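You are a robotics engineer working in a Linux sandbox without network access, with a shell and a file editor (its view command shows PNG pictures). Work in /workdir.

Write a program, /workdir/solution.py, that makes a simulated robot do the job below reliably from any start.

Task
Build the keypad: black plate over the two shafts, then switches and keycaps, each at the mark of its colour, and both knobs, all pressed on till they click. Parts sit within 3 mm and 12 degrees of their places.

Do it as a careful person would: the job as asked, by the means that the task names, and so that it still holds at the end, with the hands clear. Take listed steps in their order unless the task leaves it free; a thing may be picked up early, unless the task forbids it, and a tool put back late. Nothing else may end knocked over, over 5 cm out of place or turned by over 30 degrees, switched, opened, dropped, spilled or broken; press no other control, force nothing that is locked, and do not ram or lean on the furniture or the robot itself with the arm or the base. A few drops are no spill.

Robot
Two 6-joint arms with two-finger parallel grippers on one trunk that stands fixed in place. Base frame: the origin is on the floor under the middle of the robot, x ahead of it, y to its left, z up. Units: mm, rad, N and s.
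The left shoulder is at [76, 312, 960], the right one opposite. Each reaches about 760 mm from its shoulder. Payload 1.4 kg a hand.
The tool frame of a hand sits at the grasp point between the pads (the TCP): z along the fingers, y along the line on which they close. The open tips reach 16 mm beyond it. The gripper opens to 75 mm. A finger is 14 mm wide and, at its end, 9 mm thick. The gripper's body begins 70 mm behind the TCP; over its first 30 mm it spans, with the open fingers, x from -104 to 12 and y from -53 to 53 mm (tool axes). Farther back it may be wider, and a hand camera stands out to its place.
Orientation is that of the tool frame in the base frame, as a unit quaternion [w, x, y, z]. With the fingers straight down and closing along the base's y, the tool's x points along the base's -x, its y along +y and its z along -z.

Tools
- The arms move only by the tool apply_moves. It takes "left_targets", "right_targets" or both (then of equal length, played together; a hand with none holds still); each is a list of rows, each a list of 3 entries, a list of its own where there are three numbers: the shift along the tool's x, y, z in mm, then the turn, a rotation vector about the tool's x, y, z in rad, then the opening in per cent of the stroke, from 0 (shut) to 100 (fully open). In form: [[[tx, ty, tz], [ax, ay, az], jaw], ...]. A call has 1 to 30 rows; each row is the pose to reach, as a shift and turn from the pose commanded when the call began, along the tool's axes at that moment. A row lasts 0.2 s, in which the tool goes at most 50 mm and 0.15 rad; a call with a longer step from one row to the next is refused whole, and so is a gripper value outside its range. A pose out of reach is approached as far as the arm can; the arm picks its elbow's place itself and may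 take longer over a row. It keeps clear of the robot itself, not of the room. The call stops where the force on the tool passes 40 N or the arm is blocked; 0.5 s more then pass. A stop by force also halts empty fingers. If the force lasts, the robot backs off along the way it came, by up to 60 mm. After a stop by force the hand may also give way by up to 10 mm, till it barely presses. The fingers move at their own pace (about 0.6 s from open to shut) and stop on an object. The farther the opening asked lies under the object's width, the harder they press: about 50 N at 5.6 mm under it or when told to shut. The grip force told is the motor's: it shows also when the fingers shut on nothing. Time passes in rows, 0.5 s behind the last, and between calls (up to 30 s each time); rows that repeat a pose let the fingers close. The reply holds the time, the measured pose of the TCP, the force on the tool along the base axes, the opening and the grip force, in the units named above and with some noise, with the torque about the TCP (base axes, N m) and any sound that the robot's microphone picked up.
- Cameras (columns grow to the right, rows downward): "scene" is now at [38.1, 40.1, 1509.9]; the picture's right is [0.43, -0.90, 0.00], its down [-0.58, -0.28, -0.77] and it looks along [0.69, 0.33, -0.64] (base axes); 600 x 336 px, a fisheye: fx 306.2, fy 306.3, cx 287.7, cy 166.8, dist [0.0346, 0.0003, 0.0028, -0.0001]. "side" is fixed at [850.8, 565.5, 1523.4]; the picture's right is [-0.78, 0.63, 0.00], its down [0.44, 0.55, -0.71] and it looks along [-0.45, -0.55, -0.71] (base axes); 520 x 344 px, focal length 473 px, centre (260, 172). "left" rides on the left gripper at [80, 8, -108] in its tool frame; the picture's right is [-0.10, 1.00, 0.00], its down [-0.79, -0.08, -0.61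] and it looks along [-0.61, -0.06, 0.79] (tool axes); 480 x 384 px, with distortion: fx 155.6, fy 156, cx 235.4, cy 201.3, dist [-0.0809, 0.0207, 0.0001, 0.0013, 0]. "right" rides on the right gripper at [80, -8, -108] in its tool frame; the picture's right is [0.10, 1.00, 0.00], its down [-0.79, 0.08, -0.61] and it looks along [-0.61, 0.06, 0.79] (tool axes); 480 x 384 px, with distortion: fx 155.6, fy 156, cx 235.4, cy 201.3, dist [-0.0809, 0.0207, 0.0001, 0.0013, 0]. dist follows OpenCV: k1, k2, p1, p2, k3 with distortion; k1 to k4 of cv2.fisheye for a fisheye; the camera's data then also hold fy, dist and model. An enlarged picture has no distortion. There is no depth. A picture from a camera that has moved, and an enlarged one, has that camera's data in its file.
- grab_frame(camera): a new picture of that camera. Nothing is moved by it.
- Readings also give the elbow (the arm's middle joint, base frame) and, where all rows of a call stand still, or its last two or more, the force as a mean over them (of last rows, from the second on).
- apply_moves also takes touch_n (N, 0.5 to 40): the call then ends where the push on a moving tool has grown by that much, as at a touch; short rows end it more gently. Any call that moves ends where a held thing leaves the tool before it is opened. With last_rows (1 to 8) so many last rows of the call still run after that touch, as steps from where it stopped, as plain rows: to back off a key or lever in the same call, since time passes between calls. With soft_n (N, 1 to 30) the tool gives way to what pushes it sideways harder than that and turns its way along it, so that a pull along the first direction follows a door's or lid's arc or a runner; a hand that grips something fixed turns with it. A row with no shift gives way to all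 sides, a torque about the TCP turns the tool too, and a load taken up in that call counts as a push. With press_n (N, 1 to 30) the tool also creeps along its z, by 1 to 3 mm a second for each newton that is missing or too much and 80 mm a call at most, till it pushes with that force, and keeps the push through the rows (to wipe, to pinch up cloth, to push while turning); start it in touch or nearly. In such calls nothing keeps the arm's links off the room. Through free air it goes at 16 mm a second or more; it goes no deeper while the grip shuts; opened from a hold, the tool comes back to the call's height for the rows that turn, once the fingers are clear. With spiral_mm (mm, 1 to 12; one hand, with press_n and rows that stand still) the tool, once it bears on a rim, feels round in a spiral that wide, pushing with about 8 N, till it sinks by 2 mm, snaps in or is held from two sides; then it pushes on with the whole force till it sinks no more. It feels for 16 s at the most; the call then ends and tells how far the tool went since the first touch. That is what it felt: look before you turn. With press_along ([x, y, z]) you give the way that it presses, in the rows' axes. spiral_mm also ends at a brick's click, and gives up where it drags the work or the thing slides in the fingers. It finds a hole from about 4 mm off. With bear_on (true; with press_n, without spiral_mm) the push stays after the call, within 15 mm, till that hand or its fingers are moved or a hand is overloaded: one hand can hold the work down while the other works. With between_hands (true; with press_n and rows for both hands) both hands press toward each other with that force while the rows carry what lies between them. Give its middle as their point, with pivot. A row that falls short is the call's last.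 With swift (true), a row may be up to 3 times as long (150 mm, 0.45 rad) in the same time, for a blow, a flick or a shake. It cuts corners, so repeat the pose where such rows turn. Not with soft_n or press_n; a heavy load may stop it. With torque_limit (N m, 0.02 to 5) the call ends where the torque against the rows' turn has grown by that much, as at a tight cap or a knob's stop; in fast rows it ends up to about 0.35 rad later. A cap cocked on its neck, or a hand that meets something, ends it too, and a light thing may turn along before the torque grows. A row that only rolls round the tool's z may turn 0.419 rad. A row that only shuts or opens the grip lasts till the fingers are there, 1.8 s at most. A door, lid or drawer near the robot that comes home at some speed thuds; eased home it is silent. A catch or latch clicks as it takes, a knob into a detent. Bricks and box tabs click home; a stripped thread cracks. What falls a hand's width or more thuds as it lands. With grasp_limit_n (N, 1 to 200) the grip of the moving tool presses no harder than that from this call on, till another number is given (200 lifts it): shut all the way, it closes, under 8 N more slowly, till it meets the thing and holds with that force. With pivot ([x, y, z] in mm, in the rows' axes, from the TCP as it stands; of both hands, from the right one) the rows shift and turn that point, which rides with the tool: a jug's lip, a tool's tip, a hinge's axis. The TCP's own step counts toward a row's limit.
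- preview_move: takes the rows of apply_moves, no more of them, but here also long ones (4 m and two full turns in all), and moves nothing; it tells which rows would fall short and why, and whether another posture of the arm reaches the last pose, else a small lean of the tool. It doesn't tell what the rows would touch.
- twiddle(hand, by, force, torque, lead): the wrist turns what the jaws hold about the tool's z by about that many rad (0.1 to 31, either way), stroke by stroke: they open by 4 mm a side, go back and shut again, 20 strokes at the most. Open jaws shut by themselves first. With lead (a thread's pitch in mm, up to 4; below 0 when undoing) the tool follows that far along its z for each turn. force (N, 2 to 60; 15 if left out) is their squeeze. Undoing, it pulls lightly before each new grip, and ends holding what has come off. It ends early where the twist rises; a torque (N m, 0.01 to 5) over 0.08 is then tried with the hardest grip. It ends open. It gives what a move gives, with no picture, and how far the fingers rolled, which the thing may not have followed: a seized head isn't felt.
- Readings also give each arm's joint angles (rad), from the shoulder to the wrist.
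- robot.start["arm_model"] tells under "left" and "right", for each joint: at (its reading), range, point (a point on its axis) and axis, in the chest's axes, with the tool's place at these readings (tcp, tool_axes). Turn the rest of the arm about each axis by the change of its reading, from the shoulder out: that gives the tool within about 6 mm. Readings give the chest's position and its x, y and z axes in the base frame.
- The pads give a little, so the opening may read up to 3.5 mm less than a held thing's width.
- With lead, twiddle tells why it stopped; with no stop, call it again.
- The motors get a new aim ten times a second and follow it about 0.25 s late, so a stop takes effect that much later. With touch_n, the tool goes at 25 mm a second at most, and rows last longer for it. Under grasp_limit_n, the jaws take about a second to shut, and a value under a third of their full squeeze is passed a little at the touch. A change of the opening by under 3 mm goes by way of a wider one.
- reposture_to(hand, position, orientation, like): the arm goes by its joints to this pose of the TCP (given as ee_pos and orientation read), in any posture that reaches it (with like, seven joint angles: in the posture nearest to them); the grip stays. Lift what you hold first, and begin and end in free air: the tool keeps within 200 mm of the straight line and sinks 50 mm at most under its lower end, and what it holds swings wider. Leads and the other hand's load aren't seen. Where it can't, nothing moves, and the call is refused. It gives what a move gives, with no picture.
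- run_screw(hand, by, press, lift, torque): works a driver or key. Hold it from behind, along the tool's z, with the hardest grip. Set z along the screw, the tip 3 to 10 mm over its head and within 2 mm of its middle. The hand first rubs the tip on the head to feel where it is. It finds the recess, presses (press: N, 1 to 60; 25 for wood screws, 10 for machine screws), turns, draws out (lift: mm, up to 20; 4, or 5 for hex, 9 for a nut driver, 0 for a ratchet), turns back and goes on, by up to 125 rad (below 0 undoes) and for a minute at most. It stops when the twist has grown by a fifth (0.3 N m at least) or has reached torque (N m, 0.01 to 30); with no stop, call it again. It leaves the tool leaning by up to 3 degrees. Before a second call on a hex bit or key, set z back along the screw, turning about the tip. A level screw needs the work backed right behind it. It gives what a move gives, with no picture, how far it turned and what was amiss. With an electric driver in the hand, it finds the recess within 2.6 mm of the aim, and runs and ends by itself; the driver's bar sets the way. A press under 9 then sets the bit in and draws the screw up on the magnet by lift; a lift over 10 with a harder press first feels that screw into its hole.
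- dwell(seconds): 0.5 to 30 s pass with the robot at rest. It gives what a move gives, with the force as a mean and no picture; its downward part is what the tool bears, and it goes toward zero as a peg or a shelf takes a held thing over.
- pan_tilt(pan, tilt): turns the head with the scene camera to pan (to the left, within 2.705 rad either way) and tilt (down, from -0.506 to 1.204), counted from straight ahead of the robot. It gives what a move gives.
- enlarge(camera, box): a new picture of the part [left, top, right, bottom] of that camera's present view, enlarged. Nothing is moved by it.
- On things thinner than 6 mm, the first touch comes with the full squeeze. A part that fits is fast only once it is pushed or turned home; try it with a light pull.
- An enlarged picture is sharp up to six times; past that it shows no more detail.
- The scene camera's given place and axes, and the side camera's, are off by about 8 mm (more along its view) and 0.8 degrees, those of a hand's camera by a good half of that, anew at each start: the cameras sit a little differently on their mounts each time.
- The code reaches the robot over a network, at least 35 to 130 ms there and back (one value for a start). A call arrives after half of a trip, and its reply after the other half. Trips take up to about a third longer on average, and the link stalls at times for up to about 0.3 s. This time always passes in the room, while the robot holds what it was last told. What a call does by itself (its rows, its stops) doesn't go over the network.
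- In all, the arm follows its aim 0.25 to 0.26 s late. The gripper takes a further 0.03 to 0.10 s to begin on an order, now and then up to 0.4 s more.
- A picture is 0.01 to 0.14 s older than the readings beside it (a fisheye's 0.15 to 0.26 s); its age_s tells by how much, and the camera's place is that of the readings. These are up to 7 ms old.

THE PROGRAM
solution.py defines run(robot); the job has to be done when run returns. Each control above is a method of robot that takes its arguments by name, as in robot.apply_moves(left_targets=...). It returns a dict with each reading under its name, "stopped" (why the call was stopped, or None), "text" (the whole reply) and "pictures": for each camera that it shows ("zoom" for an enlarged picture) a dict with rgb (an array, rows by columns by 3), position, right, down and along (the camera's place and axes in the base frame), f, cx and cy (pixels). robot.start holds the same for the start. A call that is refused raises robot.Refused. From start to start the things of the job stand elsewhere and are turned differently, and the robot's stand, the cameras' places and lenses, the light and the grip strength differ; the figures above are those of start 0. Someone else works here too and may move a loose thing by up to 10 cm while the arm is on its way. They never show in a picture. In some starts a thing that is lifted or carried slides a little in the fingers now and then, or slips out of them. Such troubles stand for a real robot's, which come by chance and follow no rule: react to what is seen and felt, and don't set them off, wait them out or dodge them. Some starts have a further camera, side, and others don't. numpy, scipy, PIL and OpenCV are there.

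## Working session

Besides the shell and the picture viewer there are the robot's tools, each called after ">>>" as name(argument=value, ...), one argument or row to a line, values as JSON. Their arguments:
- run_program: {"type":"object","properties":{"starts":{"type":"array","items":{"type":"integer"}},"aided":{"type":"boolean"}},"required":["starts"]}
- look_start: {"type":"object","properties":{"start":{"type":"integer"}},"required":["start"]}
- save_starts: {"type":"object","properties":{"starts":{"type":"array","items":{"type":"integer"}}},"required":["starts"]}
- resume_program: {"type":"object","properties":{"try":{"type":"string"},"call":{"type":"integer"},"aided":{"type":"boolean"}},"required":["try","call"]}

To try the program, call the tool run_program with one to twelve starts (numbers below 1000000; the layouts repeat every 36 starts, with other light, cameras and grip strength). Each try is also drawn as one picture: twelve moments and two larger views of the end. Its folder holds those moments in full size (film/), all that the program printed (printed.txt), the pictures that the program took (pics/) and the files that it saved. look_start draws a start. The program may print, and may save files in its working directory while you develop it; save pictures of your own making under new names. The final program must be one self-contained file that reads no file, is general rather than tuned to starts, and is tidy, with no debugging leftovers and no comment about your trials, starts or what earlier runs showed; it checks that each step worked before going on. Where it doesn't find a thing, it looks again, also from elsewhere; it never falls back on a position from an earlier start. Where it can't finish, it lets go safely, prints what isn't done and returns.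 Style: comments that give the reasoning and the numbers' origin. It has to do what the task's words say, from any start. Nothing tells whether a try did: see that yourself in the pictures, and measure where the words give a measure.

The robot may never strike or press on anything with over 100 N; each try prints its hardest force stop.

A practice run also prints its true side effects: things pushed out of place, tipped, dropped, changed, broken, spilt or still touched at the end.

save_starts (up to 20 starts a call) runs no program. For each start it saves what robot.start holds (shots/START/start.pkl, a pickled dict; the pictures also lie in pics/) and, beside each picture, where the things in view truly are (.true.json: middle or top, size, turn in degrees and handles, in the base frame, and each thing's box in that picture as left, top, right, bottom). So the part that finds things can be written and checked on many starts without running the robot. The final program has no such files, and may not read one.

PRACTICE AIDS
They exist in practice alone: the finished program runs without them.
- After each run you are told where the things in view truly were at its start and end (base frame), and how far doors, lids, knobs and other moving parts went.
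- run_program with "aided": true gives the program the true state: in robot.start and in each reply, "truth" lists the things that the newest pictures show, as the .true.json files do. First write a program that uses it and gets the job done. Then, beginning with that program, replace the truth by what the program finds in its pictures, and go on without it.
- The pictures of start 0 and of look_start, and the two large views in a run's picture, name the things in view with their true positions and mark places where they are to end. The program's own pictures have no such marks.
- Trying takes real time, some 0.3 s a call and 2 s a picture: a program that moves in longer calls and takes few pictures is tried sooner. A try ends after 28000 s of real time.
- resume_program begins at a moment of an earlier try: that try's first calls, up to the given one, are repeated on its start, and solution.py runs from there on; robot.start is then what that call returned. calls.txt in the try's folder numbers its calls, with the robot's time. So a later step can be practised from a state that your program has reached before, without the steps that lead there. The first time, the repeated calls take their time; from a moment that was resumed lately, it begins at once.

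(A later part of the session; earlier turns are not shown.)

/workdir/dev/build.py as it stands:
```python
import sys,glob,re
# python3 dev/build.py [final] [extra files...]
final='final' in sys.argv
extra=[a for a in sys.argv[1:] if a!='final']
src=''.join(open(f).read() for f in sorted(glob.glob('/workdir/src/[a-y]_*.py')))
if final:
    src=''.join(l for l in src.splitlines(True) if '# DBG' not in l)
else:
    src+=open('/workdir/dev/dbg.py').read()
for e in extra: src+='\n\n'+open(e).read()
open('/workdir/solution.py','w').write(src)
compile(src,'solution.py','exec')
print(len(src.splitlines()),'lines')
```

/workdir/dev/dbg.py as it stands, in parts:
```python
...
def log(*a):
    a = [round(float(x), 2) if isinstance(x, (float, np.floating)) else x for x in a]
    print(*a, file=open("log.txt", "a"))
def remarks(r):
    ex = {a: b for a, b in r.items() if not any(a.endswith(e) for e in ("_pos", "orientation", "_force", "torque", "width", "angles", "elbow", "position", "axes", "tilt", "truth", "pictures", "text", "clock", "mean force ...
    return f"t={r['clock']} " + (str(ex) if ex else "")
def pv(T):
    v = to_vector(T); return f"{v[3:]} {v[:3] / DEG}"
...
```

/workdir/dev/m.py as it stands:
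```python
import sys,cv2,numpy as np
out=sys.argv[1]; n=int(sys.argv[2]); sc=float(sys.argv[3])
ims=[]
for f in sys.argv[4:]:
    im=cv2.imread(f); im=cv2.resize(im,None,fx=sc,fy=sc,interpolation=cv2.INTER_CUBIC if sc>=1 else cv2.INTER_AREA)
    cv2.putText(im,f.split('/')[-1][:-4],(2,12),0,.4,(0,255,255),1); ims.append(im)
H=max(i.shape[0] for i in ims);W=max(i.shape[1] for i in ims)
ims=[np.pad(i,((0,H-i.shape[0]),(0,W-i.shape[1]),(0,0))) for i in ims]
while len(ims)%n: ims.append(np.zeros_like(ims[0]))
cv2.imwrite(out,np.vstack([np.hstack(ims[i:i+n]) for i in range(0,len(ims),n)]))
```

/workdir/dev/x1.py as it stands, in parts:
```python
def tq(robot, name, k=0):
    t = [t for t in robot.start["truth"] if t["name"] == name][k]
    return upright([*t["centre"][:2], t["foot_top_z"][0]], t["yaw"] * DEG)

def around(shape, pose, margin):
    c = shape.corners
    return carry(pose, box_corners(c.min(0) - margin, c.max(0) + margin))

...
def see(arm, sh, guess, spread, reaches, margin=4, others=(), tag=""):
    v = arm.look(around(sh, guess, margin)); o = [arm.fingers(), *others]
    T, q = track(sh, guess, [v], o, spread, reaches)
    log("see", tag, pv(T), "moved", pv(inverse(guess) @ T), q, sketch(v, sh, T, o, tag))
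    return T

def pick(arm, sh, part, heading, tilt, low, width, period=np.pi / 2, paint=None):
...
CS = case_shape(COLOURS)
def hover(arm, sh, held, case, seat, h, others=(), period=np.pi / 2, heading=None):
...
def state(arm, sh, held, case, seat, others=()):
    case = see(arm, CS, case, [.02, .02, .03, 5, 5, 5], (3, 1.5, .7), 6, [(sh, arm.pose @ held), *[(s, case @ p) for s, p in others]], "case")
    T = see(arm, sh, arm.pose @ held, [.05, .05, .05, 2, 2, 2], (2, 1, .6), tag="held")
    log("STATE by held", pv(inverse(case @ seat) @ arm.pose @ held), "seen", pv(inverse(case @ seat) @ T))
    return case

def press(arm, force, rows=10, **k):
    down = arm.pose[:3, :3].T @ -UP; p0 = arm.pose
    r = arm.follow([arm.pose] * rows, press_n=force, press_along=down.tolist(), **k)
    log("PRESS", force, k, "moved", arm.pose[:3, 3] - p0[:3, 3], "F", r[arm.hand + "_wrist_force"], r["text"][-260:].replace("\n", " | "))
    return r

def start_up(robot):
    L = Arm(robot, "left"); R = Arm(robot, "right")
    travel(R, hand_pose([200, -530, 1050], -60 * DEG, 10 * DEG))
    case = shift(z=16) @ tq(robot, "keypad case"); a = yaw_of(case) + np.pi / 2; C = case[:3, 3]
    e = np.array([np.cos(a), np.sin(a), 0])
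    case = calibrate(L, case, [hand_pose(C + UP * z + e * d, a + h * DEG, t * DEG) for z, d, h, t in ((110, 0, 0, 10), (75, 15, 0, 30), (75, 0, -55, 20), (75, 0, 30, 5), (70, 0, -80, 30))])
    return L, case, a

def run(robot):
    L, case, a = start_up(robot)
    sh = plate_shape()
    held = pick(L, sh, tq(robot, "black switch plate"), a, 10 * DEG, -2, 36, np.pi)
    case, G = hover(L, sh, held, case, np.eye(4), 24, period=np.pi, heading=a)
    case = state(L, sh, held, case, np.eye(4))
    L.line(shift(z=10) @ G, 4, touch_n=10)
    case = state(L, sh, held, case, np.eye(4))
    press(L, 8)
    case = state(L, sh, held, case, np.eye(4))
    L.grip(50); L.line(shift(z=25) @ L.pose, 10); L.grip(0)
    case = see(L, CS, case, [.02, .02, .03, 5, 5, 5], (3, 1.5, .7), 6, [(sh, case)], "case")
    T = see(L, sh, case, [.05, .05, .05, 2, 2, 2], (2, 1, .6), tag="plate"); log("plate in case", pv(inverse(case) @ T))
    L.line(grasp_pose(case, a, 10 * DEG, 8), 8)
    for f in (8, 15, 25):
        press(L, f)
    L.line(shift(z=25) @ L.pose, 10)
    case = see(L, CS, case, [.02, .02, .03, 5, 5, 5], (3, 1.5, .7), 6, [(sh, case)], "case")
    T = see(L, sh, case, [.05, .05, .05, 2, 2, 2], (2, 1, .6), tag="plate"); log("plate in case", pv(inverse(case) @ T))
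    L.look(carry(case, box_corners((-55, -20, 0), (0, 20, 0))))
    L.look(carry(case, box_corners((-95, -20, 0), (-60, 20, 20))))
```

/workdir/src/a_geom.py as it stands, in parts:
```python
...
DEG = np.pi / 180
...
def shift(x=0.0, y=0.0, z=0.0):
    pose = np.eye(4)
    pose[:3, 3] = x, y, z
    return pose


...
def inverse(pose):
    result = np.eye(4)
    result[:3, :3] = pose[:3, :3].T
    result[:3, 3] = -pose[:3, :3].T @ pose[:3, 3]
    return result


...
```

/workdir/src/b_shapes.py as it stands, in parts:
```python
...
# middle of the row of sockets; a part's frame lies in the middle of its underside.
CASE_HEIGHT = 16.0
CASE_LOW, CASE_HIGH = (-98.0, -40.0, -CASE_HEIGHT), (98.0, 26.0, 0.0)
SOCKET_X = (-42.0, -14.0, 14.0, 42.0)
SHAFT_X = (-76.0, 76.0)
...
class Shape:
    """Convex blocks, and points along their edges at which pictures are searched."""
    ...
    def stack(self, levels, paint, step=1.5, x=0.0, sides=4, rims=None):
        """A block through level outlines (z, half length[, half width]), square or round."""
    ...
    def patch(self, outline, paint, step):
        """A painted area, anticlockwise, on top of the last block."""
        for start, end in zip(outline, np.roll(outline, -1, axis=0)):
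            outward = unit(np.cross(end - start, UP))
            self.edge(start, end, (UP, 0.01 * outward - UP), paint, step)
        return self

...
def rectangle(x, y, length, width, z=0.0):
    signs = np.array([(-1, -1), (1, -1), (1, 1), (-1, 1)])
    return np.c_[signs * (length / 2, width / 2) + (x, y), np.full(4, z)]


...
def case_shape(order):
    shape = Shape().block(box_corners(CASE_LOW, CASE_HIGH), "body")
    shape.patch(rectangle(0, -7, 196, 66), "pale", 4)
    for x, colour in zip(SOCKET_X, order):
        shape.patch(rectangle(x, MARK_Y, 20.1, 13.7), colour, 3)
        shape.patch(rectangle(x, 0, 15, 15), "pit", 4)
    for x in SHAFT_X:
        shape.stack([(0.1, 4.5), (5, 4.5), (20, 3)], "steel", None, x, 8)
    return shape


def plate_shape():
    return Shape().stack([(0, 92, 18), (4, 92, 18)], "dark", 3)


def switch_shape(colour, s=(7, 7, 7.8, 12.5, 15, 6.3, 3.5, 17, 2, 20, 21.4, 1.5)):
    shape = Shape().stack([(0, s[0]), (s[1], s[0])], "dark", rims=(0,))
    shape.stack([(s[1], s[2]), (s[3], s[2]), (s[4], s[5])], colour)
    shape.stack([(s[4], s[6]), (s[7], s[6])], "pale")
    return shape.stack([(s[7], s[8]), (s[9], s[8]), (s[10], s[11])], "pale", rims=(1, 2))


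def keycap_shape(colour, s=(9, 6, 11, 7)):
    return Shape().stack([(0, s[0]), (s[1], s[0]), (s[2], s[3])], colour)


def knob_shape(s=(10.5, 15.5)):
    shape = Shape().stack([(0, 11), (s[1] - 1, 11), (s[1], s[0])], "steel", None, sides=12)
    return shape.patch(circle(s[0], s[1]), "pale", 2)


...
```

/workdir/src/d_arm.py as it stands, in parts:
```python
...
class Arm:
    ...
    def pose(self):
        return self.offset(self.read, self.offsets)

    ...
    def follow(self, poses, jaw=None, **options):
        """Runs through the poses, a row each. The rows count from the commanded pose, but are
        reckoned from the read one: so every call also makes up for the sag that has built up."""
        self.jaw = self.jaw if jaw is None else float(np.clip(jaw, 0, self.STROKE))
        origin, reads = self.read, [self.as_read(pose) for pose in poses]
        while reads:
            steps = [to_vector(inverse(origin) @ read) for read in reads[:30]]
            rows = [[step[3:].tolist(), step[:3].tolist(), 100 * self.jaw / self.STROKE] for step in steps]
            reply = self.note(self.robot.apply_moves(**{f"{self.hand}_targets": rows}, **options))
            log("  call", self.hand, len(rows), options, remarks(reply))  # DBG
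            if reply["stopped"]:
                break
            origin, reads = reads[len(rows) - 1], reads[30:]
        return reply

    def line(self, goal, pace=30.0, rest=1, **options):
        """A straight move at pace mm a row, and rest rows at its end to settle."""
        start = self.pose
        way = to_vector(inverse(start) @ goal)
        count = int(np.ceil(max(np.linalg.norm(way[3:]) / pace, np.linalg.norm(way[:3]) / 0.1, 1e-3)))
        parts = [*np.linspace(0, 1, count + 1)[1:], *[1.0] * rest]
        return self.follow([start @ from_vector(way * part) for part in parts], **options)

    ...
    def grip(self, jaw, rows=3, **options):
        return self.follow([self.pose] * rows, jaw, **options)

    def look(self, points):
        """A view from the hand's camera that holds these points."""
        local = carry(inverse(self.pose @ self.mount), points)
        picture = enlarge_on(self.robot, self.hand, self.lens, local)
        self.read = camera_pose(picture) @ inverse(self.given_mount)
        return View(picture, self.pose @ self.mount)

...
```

```bash
cd /workdir/runs/008_start3 && grep -v "^  call" log.txt | cut -c1-420; grep "^  call" log.txt | grep "{'[a-z ]*':" | grep -v "{} t=[0-9.]* $" | cut -c1-250 | head -20
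```

```text
mount [-1.05 -1.63  5.46] [ 0.01 -0.    0.08] 0.87 1
case [438.15  61.03 778.29] [  0.18  -1.57 -86.01] 0.99 2
cal [0.   0.1  0.1  1.16 0.11 0.13] [431.34  65.9  776.9 ] -86.13 [-0.02  0.02  0.  ] 0.11
case [433.04  65.21 778.68] [ -0.25  -0.36 -86.14] 1.0 3
cal [ 0.   -0.05  0.43  1.12 -0.06  0.92] [430.7   66.71 777.37] -86.93 [ 0.   -0.15  0.02] 0.37
case [428.69  66.13 777.32] [ -0.58   0.99 -86.71] 1.0 4
cal [-0.   -0.2   0.27  0.78 -0.46  1.67] [432.11  64.51 779.4 ] -87.56 [-0.41  0.07  0.05] 0.49
case [431.54  66.88 778.15] [ -0.34  -0.71 -87.54] 0.98 5
cal [ 0.   -0.71  0.68  0.99 -0.37  1.54] [430.1   66.67 780.79] -87.47 [-0.4   0.02  0.09] 0.65
case [428.76  63.5  781.06] [ -0.29   0.02 -87.45] 0.98 6
cal [-0.   -0.61  0.57  0.95 -0.29  1.29] [430.48  65.79 780.65] -87.23 [-0.37  0.14  0.13] 0.75
see hover [283.81  48.28 771.25] [  0.13   0.12 -86.16] moved [ 2.08 -7.4  -0.75] [ 0.01  0.16 -1.16] 0.92 7
see down [283.72  47.65 771.33] [  0.17   0.14 -86.14] moved [ 0.62 -0.13  0.08] [0.01 0.04 0.02] 0.91 8
settled [ 0.92 -1.08  1.16] [-0.19 -0.27  0.09]
see ready [283.53  47.53 771.72] [  0.16   0.01 -86.18] moved [ 0.11 -0.2   0.38] [ 0.08 -0.09 -0.04] 0.91 9
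gripped 35.3 54.9
held0 [ 1.83 -0.52 15.31] [   0.07 -169.72    0.21]
see held [282.94  50.54 799.03] [  0.17   0.1  -86.05] moved [-0.    0.14 -0.64] [ 0.12 -0.1  -0.02] 0.99 10
held1 [ 1.68 -0.02 15.95] [  -0.09 -169.75    0.35]
see case [428.96  70.04 780.78] [ -0.3   -0.01 -87.27] moved [-4.32 -1.31  0.13] [-0.19 -0.19 -0.04] 0.99 11
settled [-1.94 -2.92 20.85] [0.45 1.35 6.72]
see case [428.91  70.23 780.1 ] [ -0.66  -0.22 -87.19] moved [-0.19 -0.04 -0.68] [-0.11 -0.36  0.08] 1.0 12
settled [ 0.77  1.59 16.84] [0.31 1.14 5.99]
see case [428.54  70.13 779.87] [ -0.72  -0.33 -87.18] moved [ 0.09 -0.38 -0.24] [ 0.03 -0.11  0.01] 0.99 13
see held [430.26  72.12 820.42] [-0.1   2.5  86.74] moved [-0.15 -0.04 -0.39] [ 0.52 -0.14 -0.07] 0.94 14
STATE by held [-1.6   1.61 40.87] [ -1.69   1.27 173.99] seen [-1.43  1.63 40.59] [ -1.44   2.05 173.92]
see case [428.55  70.43 780.08] [ -0.54  -0.43 -87.17] moved [-0.3   0.03  0.21] [0.18 0.05 0.01] 1.0 15
see held [431.01  73.86 816.41] [-0.15  2.34 87.02] moved [-0.16 -0.03 -0.32] [ 0.4  -0.15 -0.07] 0.96 16
STATE by held [-3.09  2.54 36.69] [ -1.69   1.52 174.27] seen [-2.92  2.57 36.37] [ -1.43   2.11 174.19]
PRESS 8 {} moved [  0.77  -1.72 -22.24] F [-0.1, 0.1, 4.3] 499, 1.44, 1.576, 0.016] | right_elbow: [78.0, -325.2, 1224.2] | left joints allow a turn about the tool's z of: [4.189, 0.0] | chest position: [-0.0, -0.1, 960.2] | chest axes: [[1.0, 0.0, 0.0001], [0.0, 1.0, 0.0], [-0.0001, 0.0, 1.0]] | head pan, tilt: [-0.332, 1.201]
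see case [428.67  70.15 779.75] [ -0.13  -0.65 -87.2 ] moved [ 0.28  0.1  -0.33] [ 0.41  0.12 -0.04] 1.0 17
see held [432.2   72.92 794.39] [ 0.7   1.32 86.96] moved [-0.15 -0.03 -0.33] [ 0.53 -1.46 -0.15] 1.0 18
STATE by held [-2.62  3.76 14.96] [ -2.08   1.81 174.33] seen [-2.47  3.74 14.64] [  0.19   2.52 174.16]
see case [428.27  70.51 780.4 ] [  0.29  -0.97 -87.21] moved [-0.38 -0.38  0.65] [ 0.47  0.05 -0.01] 1.0 19
see plate [424.47  70.34 780.44] [  0.52  -1.11 -86.93] moved [-0.02 -3.8   0.1 ] [0.25 0.06 0.27] 0.08 20
plate in case [-0.02 -3.8   0.1 ] [0.25 0.06 0.27]
PRESS 8 {} moved [ 0.74 -0.43 -9.67] F [2.3, -1.2, 9.1] , 1.44, 1.576, 0.016] | right_elbow: [78.0, -325.2, 1224.2] | left joints allow a turn about the tool's z of: [2.793, -1.396] | chest position: [-0.0, -0.1, 960.2] | chest axes: [[1.0, 0.0, 0.0002], [0.0, 1.0, 0.0], [-0.0002, 0.0, 1.0]] | head pan, tilt: [-0.332, 1.201]
PRESS 15 {} moved [-0.09 -0.5  -0.89] F [-1.0, 0.5, 14.2] , 1.44, 1.576, 0.016] | right_elbow: [78.0, -325.2, 1224.2] | left joints allow a turn about the tool's z of: [2.793, -1.396] | chest position: [-0.1, -0.1, 960.2] | chest axes: [[1.0, 0.0, 0.0003], [0.0, 1.0, 0.0], [-0.0003, 0.0, 1.0]] | head pan, tilt: [-0.332, 1.201]
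PRESS 25 {} moved [ 0.11 -0.41 -1.49] F [-4.5, 3.4, 24.6] , 1.44, 1.576, 0.016] | right_elbow: [78.0, -325.2, 1224.2] | left joints allow a turn about the tool's z of: [2.793, -1.396] | chest position: [-0.3, -0.1, 960.2] | chest axes: [[1.0, 0.0, 0.0004], [0.0, 1.0, 0.0], [-0.0004, 0.0, 1.0]] | head pan, tilt: [-0.332, 1.201]
see case [430.67  65.27 778.26] [ -0.06  -0.03 -87.3 ] moved [ 5.33  2.11 -2.2 ] [-0.82  0.4  -0.09] 1.0 21
see plate [430.99  64.63 779.19] [ -0.14  -0.24 -88.84] moved [0.66 0.3  0.92] [ 0.08 -0.19 -1.55] 0.02 22
plate in case [0.66 0.3  0.92] [ 0.08 -0.19 -1.55]
```

View /workdir/runs/008_start3/film.png

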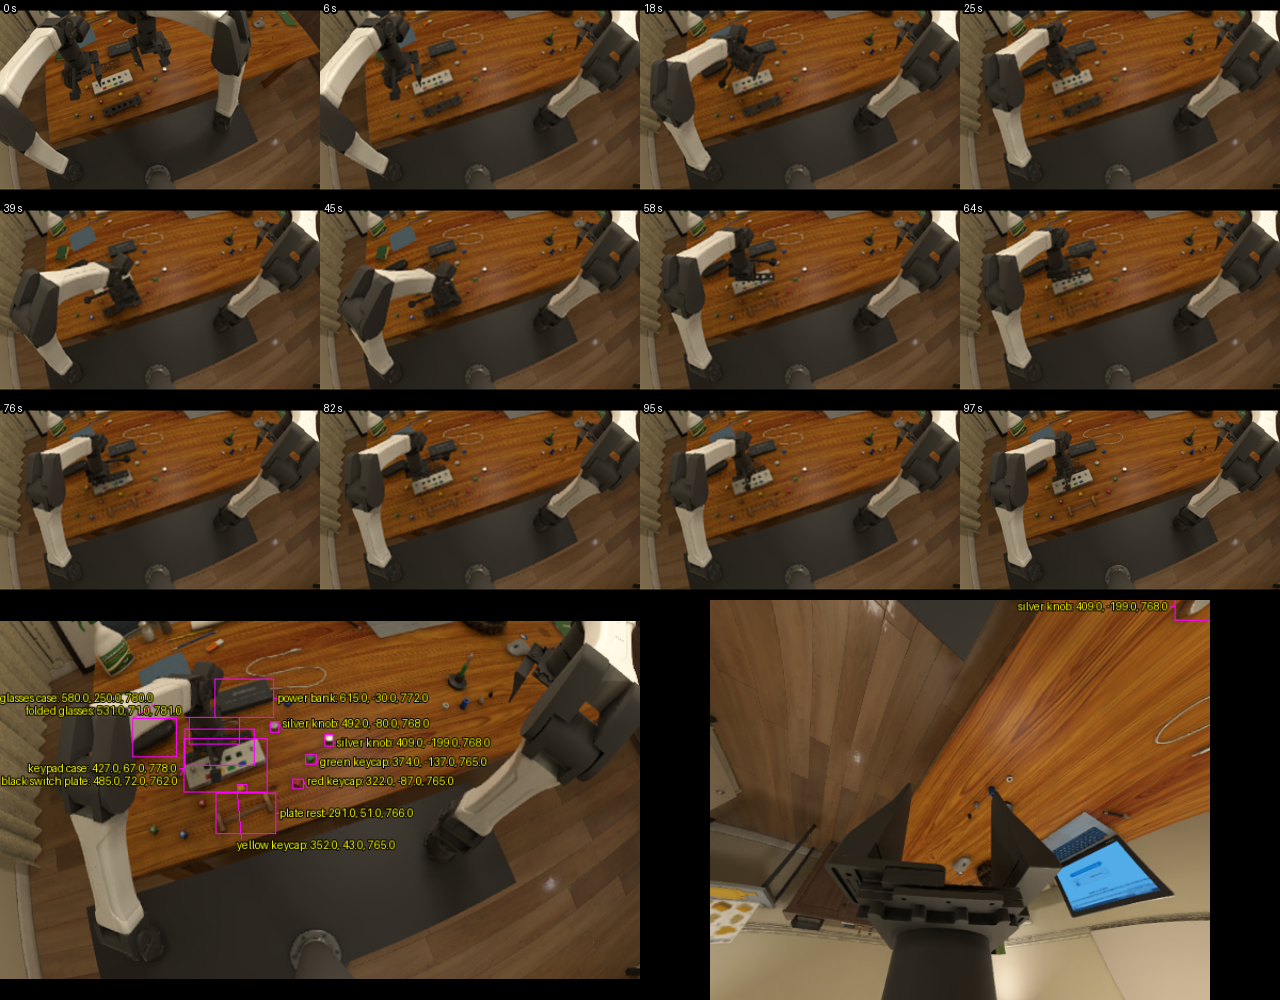

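```bash
cd /workdir && python3 - <<'EOF'
s=open('dev/x1.py').read()
s=s.replace('''    sh = plate_shape()
    held = pick(L, sh, tq(robot, "black switch plate"), a,''','''    sh = plate_shape(); a -= np.pi / 2
    held = pick(L, sh, tq(robot, "black switch plate"), a,''')
s=s.replace('''r["text"][-260:].replace("\\n", " | "))''','''remarks(r))''')
open('dev/x1.py','w').write(s)
s=open('src/d_arm.py').read()
s=s.replace('''log("  call", self.hand, len(rows), options, remarks(reply))  # DBG''','''log("  call", self.hand, len(rows), options, "miss", self.read[:3, 3] - reads[len(rows) - 1][:3, 3], "F", np.array(reply[f"{self.hand}_wrist_force"]), self.opening, remarks(reply))  # DBG''')
open('src/d_arm.py','w').write(s)
s=open('dev/dbg.py').read()
s=s.replace('"mean force"))','"mean force", "z of"))')
open('dev/dbg.py','w').write(s)
EOF
python3 dev/build.py dev/x1.py; tail -12 runs/008_start3/calls.txt | cut -c1-200
```

```text
716 lines
58 81.7 s apply_moves
59 81.9 s enlarge
60 82.5 s enlarge
61 86.4 s apply_moves
62 89.1 s apply_moves
63 91.8 s apply_moves
64 94.5 s apply_moves
65 95.9 s apply_moves
66 96.1 s enlarge
67 96.7 s enlarge
68 97.0 s enlarge
69 97.1 s enlarge
```

>>> run_program(
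  starts=[3],
  aided=true,
)

```text
start 3: the program ran to its end; ended at 80 s after 59 calls; force stops 0; side effects: kp plate is still touched; picture: runs/009_start3/film.png
truly, at the start (base frame, mm): keypad case middle [427.0, 67.0, 778.0], turned -87.0 degrees; black switch plate middle [291.0, 51.0, 774.0], turned -85.0 degrees; red key switch middle [344.0, 142.0, 771.0], turned 88.0 degrees; yellow key switch middle [445.0, 199.0, 771.0], turned 40.0 degrees; green key switch middle [319.0, 275.0, 771.0], turned 121.0 degrees; blue key switch middle [285.0, 204.0, 771.0], turned 35.0 degrees; red keycap middle [322.0, -87.0, 765.0], turned -130.0 degrees; yellow keycap middle [352.0, 43.0, 765.0], turned -90.0 degrees; green keycap middle [374.0, -137.0, 765.0], turned 15.0 degrees; blue keycap middle [555.0, -138.0, 765.0], turned -58.0 degrees; silver knob middle [492.0, -80.0, 768.0], turned 106.0 degrees; silver knob middle [409.0, -199.0, 768.0], turned 9.0 degrees; plate rest middle [291.0, 51.0, 766.0], turned -85.0 degrees; folded glasses middle [528.0, 70.0, 781.0], turned -86.0 degrees; glasses case middle [580.0, 250.0, 780.0], turned -80.0 degrees; power bank middle [615.0, -30.0, 772.0], turned -90.0 degrees
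truly, at the end (base frame, mm): keypad case middle [427.0, 67.0, 778.0], turned -87.0 degrees; black switch plate middle [434.0, 67.0, 782.0], turned -87.0 degrees; red key switch middle [344.0, 142.0, 771.0], turned 88.0 degrees; yellow key switch middle [445.0, 199.0, 771.0], turned 40.0 degrees; green key switch middle [319.0, 275.0, 771.0], turned 121.0 degrees; blue key switch middle [285.0, 204.0, 771.0], turned 35.0 degrees; red keycap middle [322.0, -87.0, 765.0], turned -130.0 degrees; yellow keycap middle [352.0, 43.0, 765.0], turned -90.0 degrees; green keycap middle [374.0, -137.0, 765.0], turned 15.0 degrees; blue keycap middle [555.0, -138.0, 765.0], turned -58.0 degrees; silver knob middle [492.0, -80.0, 768.0], turned 106.0 degrees; silver knob middle [409.0, -199.0, 768.0], turned 9.0 degrees; folded glasses middle [528.0, 70.0, 781.0], turned -86.0 degrees; plate rest middle [291.0, 51.0, 766.0], turned -85.0 degrees; power bank middle [615.0, -30.0, 772.0], turned -90.0 degrees; glasses case middle [580.0, 250.0, 780.0], turned -80.0 degrees
```

```bash
cd /workdir/runs/009_start3 && sed -n '/^see hover/,$p' log.txt | cut -c1-260
```

```text
see hover [283.78  48.23 771.13] [  0.17   0.16 -86.21] moved [ 2.13 -7.43 -0.87] [ 0.01  0.21 -1.21] 0.92 7
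  call left 4 {} miss [ 0.37 -0.53 -0.17] F [ 2.1 -0.1  0.4] 52.0 t=40.1 
  call left 4 {} miss [ 0.59  0.65 -0.49] F [-0.1 -1.   0.6] 52.0 t=41.5 
see down [284.42  48.64 771.11] [  0.17   0.12 -86.03] moved [-0.36  0.67 -0.03] [ 0.03 -0.02  0.18] 0.9 8
settled [-0.1   0.49 -0.28] [-0.1   0.01  0.24]
see ready [284.42  48.41 771.08] [  0.19   0.1  -86.03] moved [ 0.23 -0.02 -0.03] [ 0.03 -0.    0.  ] 0.91 9
  call left 4 {} miss [-0.75 -0.27 -1.18] F [ 0.  -0.8  1.2] 34.9 t=43.9 
gripped 34.9 54.7
held0 [-0.18  0.84 13.62] [  -0.39 -169.93    0.27]
  call left 5 {} miss [-0.74  2.95 -5.76] F [-1.9  1.  -2.3] 34.9 t=45.5 
see held [282.32  50.93 795.19] [  0.33   0.45 -86.  ] moved [ 0.41 -1.32 -0.15] [ 0.12 -0.09 -0.12] 0.99 10
held1 [-0.55 -0.09 14.13] [  -0.33 -170.11    0.43]
  call left 9 {} miss [ 1.76 -3.22  5.4 ] F [-2.6  2.5 -1.2] 34.9 t=48.5 
  call left 3 {} miss [-0.52 -0.14  2.1 ] F [ 0.4 -0.3  0.5] 34.9 t=49.7 
see case [428.67  65.53 780.18] [ -0.34   0.28 -87.14] moved [ 0.38 -1.9  -0.04] [-0.4  -0.03  0.08] 0.98 11
  call left 3 {} miss [ 0.09 -0.38  0.08] F [ 0.2 -0.3  0.7] 34.9 t=51.5 
settled [ 0.09 -0.38  0.08] [ 0.05 -0.13  0.24]
see case [428.09  64.45 779.86] [ -0.85   0.82 -87.26] moved [ 1.06 -0.64 -0.32] [-0.66  0.04 -0.12] 0.99 12
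  call left 2 {} miss [-0.27  0.7  -2.74] F [ 2.5 -2.3 -1.8] 34.9 t=52.9 
  call left 2 {} miss [-0.67  0.2  -3.04] F [-0.9 -0.3 -0.9] 34.9 t=53.9 
  call left 2 {} miss [ 0.53 -0.3  -0.34] F [ 7.6 -5.9 -1.7] 34.9 t=55.1 
  call left 2 {} miss [-0.57 -0.2  -0.94] F [ 2.8 -1.6 -0.4] 34.9 t=56.2 
settled [-0.56 -0.2  -0.93] [ 0.17  0.   -0.  ]
see case [428.26  64.23 779.89] [ -1.09   0.94 -87.28] moved [0.22 0.17 0.03] [-0.23 -0.07 -0.03] 0.99 13
see held [427.41  64.1  802.54] [ -0.96   0.68 -87.43] moved [ 0.08 -0.06 -0.19] [ 0.25 -0.13 -0.07] 0.98 14
STATE by held [ 0.04 -1.31 22.81] [-0.    0.04 -0.07] seen [ 0.11 -1.38 22.62] [ 0.24 -0.09 -0.15]
  call left 5 {'touch_n': 10} miss [ 2.06 -0.92  7.  ] F [ 4.3 -2.3 -0.9] 34.9 t=58.7 
see case [428.47  64.64 779.82] [ -1.03   1.03 -87.29] moved [-0.4   0.23 -0.07] [-0.02  0.1  -0.  ] 0.99 15
see held [430.38  63.86 796.46] [ -0.44  -0.11 -87.38] moved [ 0.11 -0.06 -0.29] [ 0.24 -0.11 -0.07] 1.0 16
STATE by held [ 0.75  1.53 16.86] [ 0.84 -0.26 -0.03] seen [ 0.86  1.49 16.68] [ 1.1  -0.38 -0.1 ]
  call left 10 {'press_n': 8, 'press_along': [0.17574051984119765, 0.012953912463985648, 0.9843512918860932]} miss [ -0.94  -0.89 -11.33] F [ 0.6 -0.5  8.4] 34.9 t=62.0 
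PRESS 8 {} moved [ -0.91  -0.89 -11.29] F [0.6, -0.5, 8.4] t=62.0 
see case [428.36  64.54 779.41] [ -0.39   0.36 -87.19] moved [ 0.1  -0.11 -0.41] [ 0.83 -0.04  0.1 ] 0.95 17
see held [429.99  64.16 785.89] [ -0.32   0.04 -87.27] moved [ 0.   -0.01  0.  ] [ 0.27 -0.06 -0.08] 1.0 18
STATE by held [0.36 1.59 6.59] [-0.01 -0.11  0.01] seen [0.46 1.55 6.49] [ 0.25 -0.17 -0.07]
  call left 3 {} miss [-0.43 -0.47  1.06] F [ 0.2  0.3 -0.3] 49.9 t=64.4 
  call left 4 {} miss [ -0.95   1.43 -21.87] F [ 1.5 -1.3 -0.9] 49.9 t=65.9 
  call left 3 {} miss [ 1.9 -0.5  1.9] F [ 0.1 -0.1 -0.5] 0.0 t=67.4 
see case [427.65  64.15 780.99] [  0.51  -0.63 -87.25] moved [ 0.36 -0.74  1.57] [ 1.21 -0.08 -0.06] 1.0 19
see plate [427.18  63.35 779.39] [  1.44  -0.8  -87.38] moved [ 0.78 -0.53 -1.59] [ 0.72  0.47 -0.14] 0.98 20
plate in case [ 0.78 -0.53 -1.59] [ 0.72  0.47 -0.14]
  call left 2 {} miss [0.48 1.34 0.69] F [ 3.2 -1.   0.5] 0.0 t=69.3 
  call left 10 {'press_n': 8, 'press_along': [0.17429074405652767, 0.004477990861324886, 0.9846840529500148]} miss [ 1.7 -1.5 -3.7] F [ 1.1 -1.   7.2] 0.0 t=71.9 
PRESS 8 {} moved [ 1.7  -1.5  -3.74] F [1.1, -1.0, 7.2] t=71.9 
  call left 10 {'press_n': 15, 'press_along': [0.18286107435043858, -0.006540784275893047, 0.983117005055075]} miss [ 0.2 -0.5 -1.1] F [ 1.1  0.5 13.5] 0.0 t=74.6 
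PRESS 15 {} moved [ 0.21 -0.49 -1.09] F [1.1, 0.5, 13.5] t=74.6 
  call left 10 {'press_n': 25, 'press_along': [0.18145420407751295, -0.007731661269741093, 0.983369001563811]} miss [ 0.5  0.7 -1.5] F [-2.4  2.  23.4] 0.0 t=77.2 
PRESS 25 {} moved [ 0.5  0.7 -1.5] F [-2.4, 2.0, 23.4] t=77.2 
  call left 4 {} miss [ -0.45  -0.07 -23.37] F [ 0.8 -0.3 14.3] 0.0 t=78.7 
see case [427.57  63.5  778.96] [  0.94  -1.14 -87.31] moved [ 0.64 -0.14 -2.03] [ 0.6  -0.07 -0.06] 1.0 21
see plate [427.49  62.73 776.98] [  1.75  -1.31 -87.39] moved [ 0.76 -0.15 -1.98] [ 0.64  0.39 -0.09] 0.99 22
plate in case [ 0.76 -0.15 -1.98] [ 0.64  0.39 -0.09]
```

```bash
cd /workdir/runs/009_start3 && python3 ../../dev/m.py ../../dev/a.png 2 0.8 fit_003.jpg fit_013.jpg fit_017.jpg fit_018.jpg fit_019.jpg fit_020.jpg && python3 ../../dev/m.py ../../dev/b.png 2 1.6 $(ls pics/*zoom.png | tail -2); cat printed.txt | tail -5
```

```text
(no output)
```

View /workdir/dev/a.png

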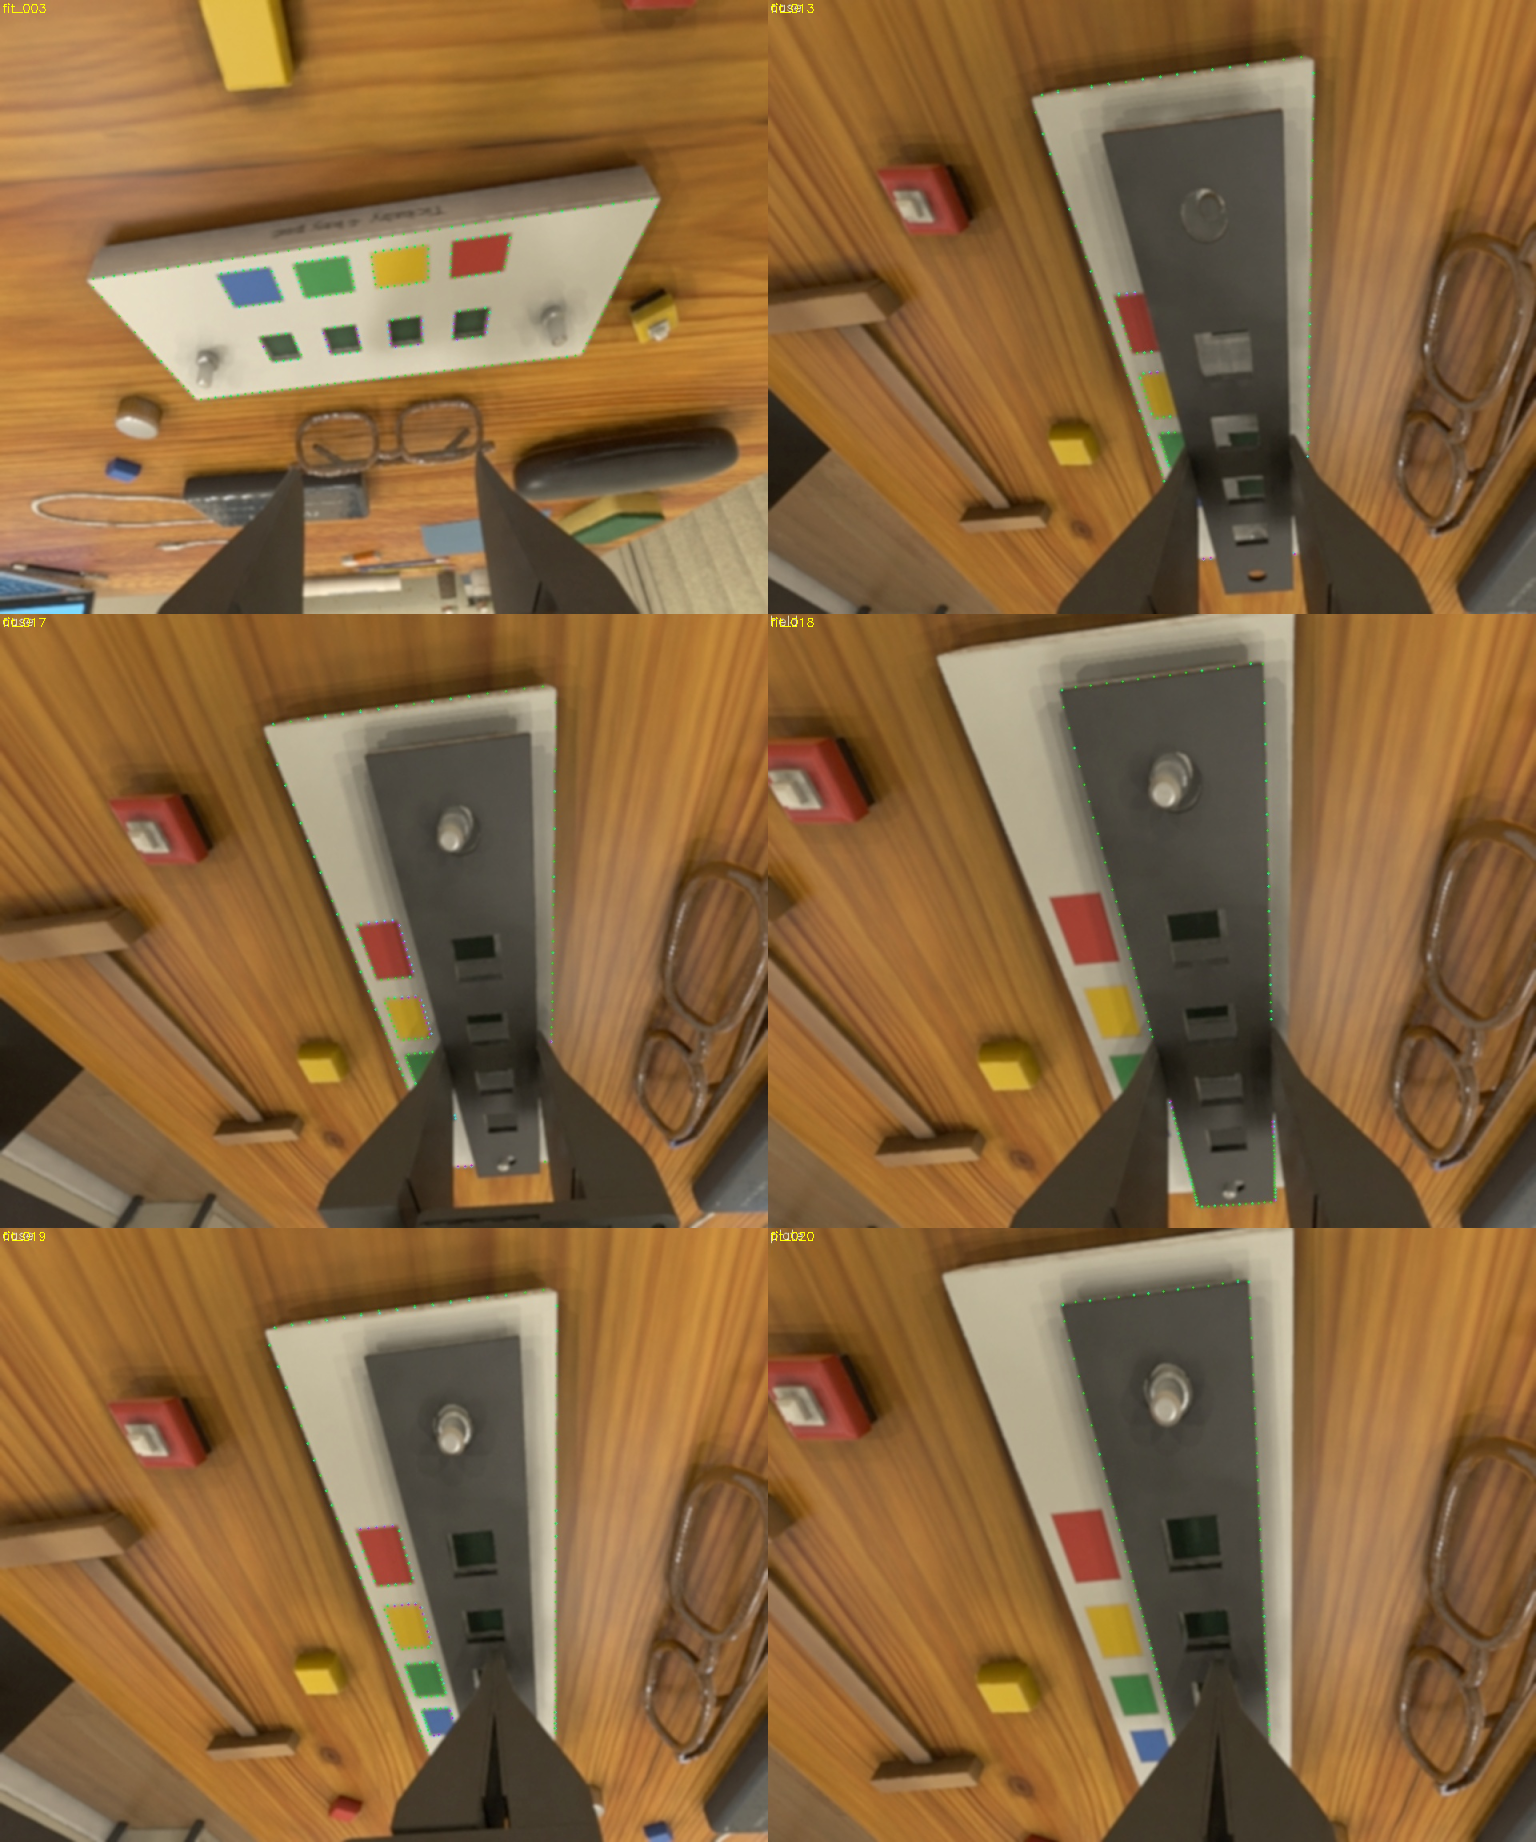

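View /workdir/dev/b.png

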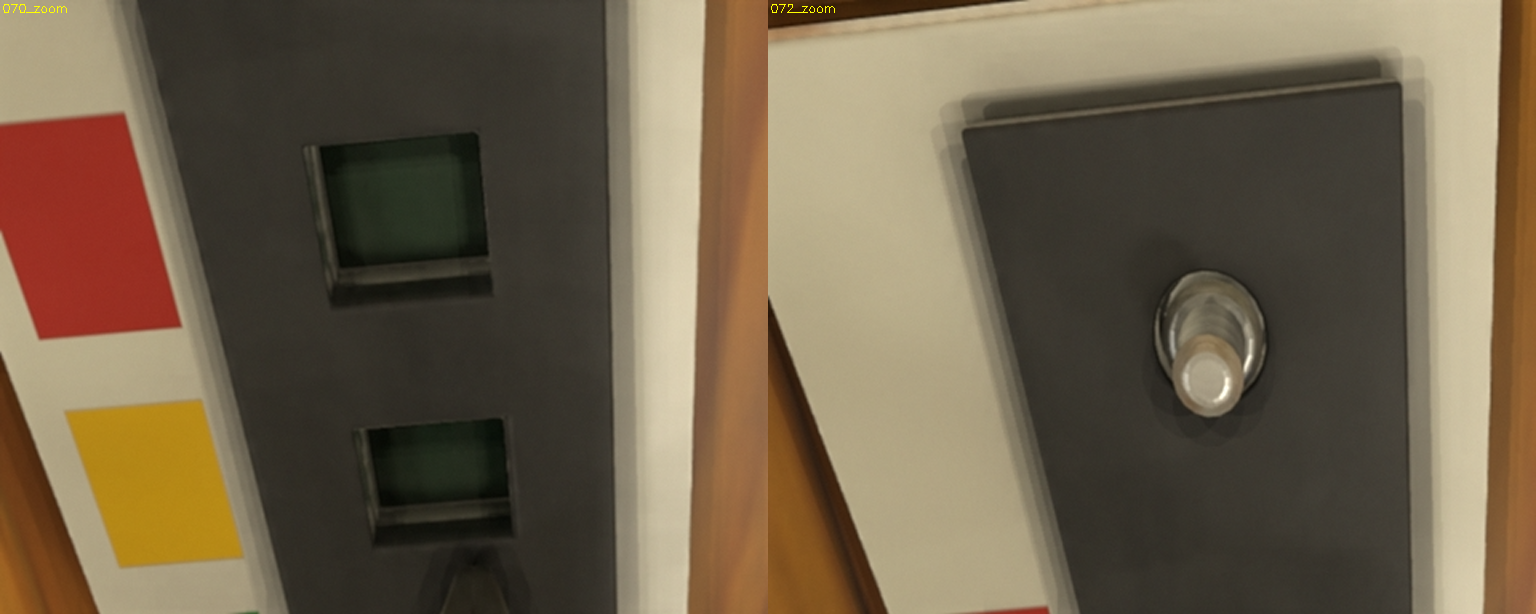

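```bash
cd /workdir && python3 - <<'EOF'
s=open('src/b_shapes.py').read()
s=s.replace('''    return Shape().stack([(0, 92, 18), (4, 92, 18)], "dark", 3)''','''    # Its sides mirror what is near, so only the top's outline counts.
    return Shape().stack([(0, 92, 18), (4, 92, 18)], "steel", None).patch(rectangle(0, 0, 184, 36, 4), "dark", 3)''')
s=s.replace('CASE_HEIGHT = 16.0','CASE_HEIGHT = 20.0').replace('(20, 3)], "steel"','(16, 3)], "steel"')
open('src/b_shapes.py','w').write(s)
s=open('dev/dbg.py').read()
s=s.replace('''def remarks(r):
''','''def remarks(r):
    print(r["text"], "\\n", file=open("texts.txt", "a"))
''')
open('dev/dbg.py','w').write(s)
s=open('dev/x1.py').read()
s=s.replace('shift(z=16) @ tq','shift(z=20) @ tq')
s=s[:s.index('def run(robot)')]
open('dev/x1.py','w').write(s)
EOF
cat > dev/x2.py <<'EOF'
def lift(arm, h):
    G = shift(z=h) @ arm.pose
    for _ in range(4):
        arm.line(shift(z=G[2, 3] - arm.pose[2, 3]) @ arm.pose, 15)
        if arm.pose[2, 3] > G[2, 3] - 6: break

def run(robot):
    L, case, a = start_up(robot)
    PS = sh = plate_shape(); b = a - np.pi / 2
    held = pick(L, sh, tq(robot, "black switch plate"), b, 10 * DEG, -2, 36, np.pi)
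    case, G = hover(L, sh, held, case, np.eye(4), 20, period=np.pi, heading=b)
    L.line(shift(z=8) @ G, 3)
    press(L, 5)
    case = state(L, sh, held, case, np.eye(4))
    r = robot.dwell(seconds=1); log("dwell", r["left_wrist_force"], r["left_ee_pos"], remarks(r))
    r = robot.preview_move(left_targets=[[[0, 0, 0], [0, 0, 0], 0]]); log(r["text"])
    L.grip(50)
    r = robot.dwell(seconds=1); log("dwell", r["left_wrist_force"], r["left_ee_pos"], remarks(r))
    L.line(shift(z=2) @ L.pose); L.line(shift(z=5) @ L.pose)
    lift(L, 25)
    O = [(PS, np.eye(4))]
    sh = switch_shape("red"); seat = shift(SOCKET_X[0], 0, -3)
    held = pick(L, sh, tq(robot, "red key switch"), 0, 10 * DEG, 7, 16, paint="red")
    case, G = hover(L, sh, held, case, seat, 12, O, heading=a)
    case = state(L, sh, held, case, seat, O)
    for f in (3, 6, 10, 15, 20, 28):
        press(L, f); case = state(L, sh, held, case, seat, O)
    press(L, 1)
    L.grip(26); lift(L, 30)
    T = see(L, sh, case @ seat, [.02, .02, .05, 2, 2, 2], (2, 1, .6), tag="switch"); log("in case", pv(inverse(case @ seat) @ T))
    O.append((sh, seat))
    sh = keycap_shape("red"); seat = shift(SOCKET_X[0], 0, 12)
    held = pick(L, sh, tq(robot, "yellow keycap"), -90 * DEG, 10 * DEG, 1, 18, paint="yellow") if 0 else None
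    sh = keycap_shape("yellow")
    held = pick(L, sh, tq(robot, "yellow keycap"), 0 * DEG, 10 * DEG, 1, 18, paint="yellow")
    L.look(around(sh, L.pose @ held, 3))
    case, G = hover(L, sh, held, case, seat, 11, O, heading=a)
    case = state(L, sh, held, case, seat, O)
    for f in (3, 6, 10, 15, 20, 28):
        press(L, f); case = state(L, sh, held, case, seat, O)
    press(L, 1)
    L.grip(28); lift(L, 30)
    case = see(L, CS, case, [.02, .02, .03, 5, 5, 5], (3, 1.5, .7), 6, [(PS, case)], "case")
    T = see(L, sh, case @ seat, [.02, .02, .05, 2, 2, 2], (3, 2, 1, .6), tag="cap"); log("in case", pv(inverse(case @ seat) @ T))
    sh = knob_shape(); seat = shift(SHAFT_X[1], 0, 6)
    held = pick(L, sh, tq(robot, "silver knob", int(tq(robot, "silver knob")[1, 3] < -100)), -40 * DEG, 30 * DEG, 3, 22, period=0, paint="pale")
    case, G = hover(L, sh, held, case, seat, 15, O, period=0, heading=-35 * DEG)
    case = state(L, sh, held, case, seat, O)
    for f in (3, 6, 10, 15, 20, 28):
        press(L, f); case = state(L, sh, held, case, seat, O)
    press(L, 1)
    L.grip(34); lift(L, 30)
    case = see(L, CS, case, [.02, .02, .03, 5, 5, 5], (3, 1.5, .7), 6, [(PS, case)], "case")
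    T = see(L, sh, case @ seat, [.02, .02, .05, 2, 2, 2], (3, 2, 1, .6), tag="knob"); log("in case", pv(inverse(case @ seat) @ T))
EOF
python3 dev/build.py dev/x1.py dev/x2.py
```

```text
753 lines
```

>>> run_program(
  starts=[3],
  aided=true,
)

```text
start 3: the program ran to its end; ended at 254 s after 208 calls; force stops 0; side effects: none; picture: runs/010_start3/film.png
truly, at the start (base frame, mm): keypad case middle [427.0, 67.0, 778.0], turned -87.0 degrees; black switch plate middle [291.0, 51.0, 774.0], turned -85.0 degrees; red key switch middle [344.0, 142.0, 771.0], turned 88.0 degrees; yellow key switch middle [445.0, 199.0, 771.0], turned 40.0 degrees; green key switch middle [319.0, 275.0, 771.0], turned 121.0 degrees; blue key switch middle [285.0, 204.0, 771.0], turned 35.0 degrees; red keycap middle [322.0, -87.0, 765.0], turned -130.0 degrees; yellow keycap middle [352.0, 43.0, 765.0], turned -90.0 degrees; green keycap middle [374.0, -137.0, 765.0], turned 15.0 degrees; blue keycap middle [555.0, -138.0, 765.0], turned -58.0 degrees; silver knob middle [492.0, -80.0, 768.0], turned 106.0 degrees; silver knob middle [409.0, -199.0, 768.0], turned 9.0 degrees; plate rest middle [291.0, 51.0, 766.0], turned -85.0 degrees; folded glasses middle [528.0, 70.0, 781.0], turned -86.0 degrees; glasses case middle [580.0, 250.0, 780.0], turned -80.0 degrees; power bank middle [615.0, -30.0, 772.0], turned -90.0 degrees
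truly, at the end (base frame, mm): keypad case middle [427.0, 66.0, 778.0], turned -87.0 degrees; black switch plate middle [435.0, 67.0, 782.0], turned -87.0 degrees; red key switch middle [432.0, 109.0, 788.0], turned 93.0 degrees; yellow key switch middle [445.0, 199.0, 771.0], turned 40.0 degrees; green key switch middle [319.0, 275.0, 771.0], turned 121.0 degrees; blue key switch middle [285.0, 204.0, 771.0], turned 35.0 degrees; red keycap middle [322.0, -87.0, 765.0], turned -130.0 degrees; yellow keycap middle [432.0, 108.0, 800.0], turned -87.0 degrees; green keycap middle [374.0, -137.0, 765.0], turned 15.0 degrees; blue keycap middle [555.0, -138.0, 765.0], turned -58.0 degrees; silver knob middle [439.0, -9.0, 793.0], turned 111.0 degrees; silver knob middle [409.0, -199.0, 768.0], turned 9.0 degrees; folded glasses middle [528.0, 70.0, 781.0], turned -86.0 degrees; plate rest middle [291.0, 51.0, 766.0], turned -85.0 degrees; power bank middle [615.0, -30.0, 772.0], turned -90.0 degrees; charging cord middle [673.0, -166.0, 762.0]
```

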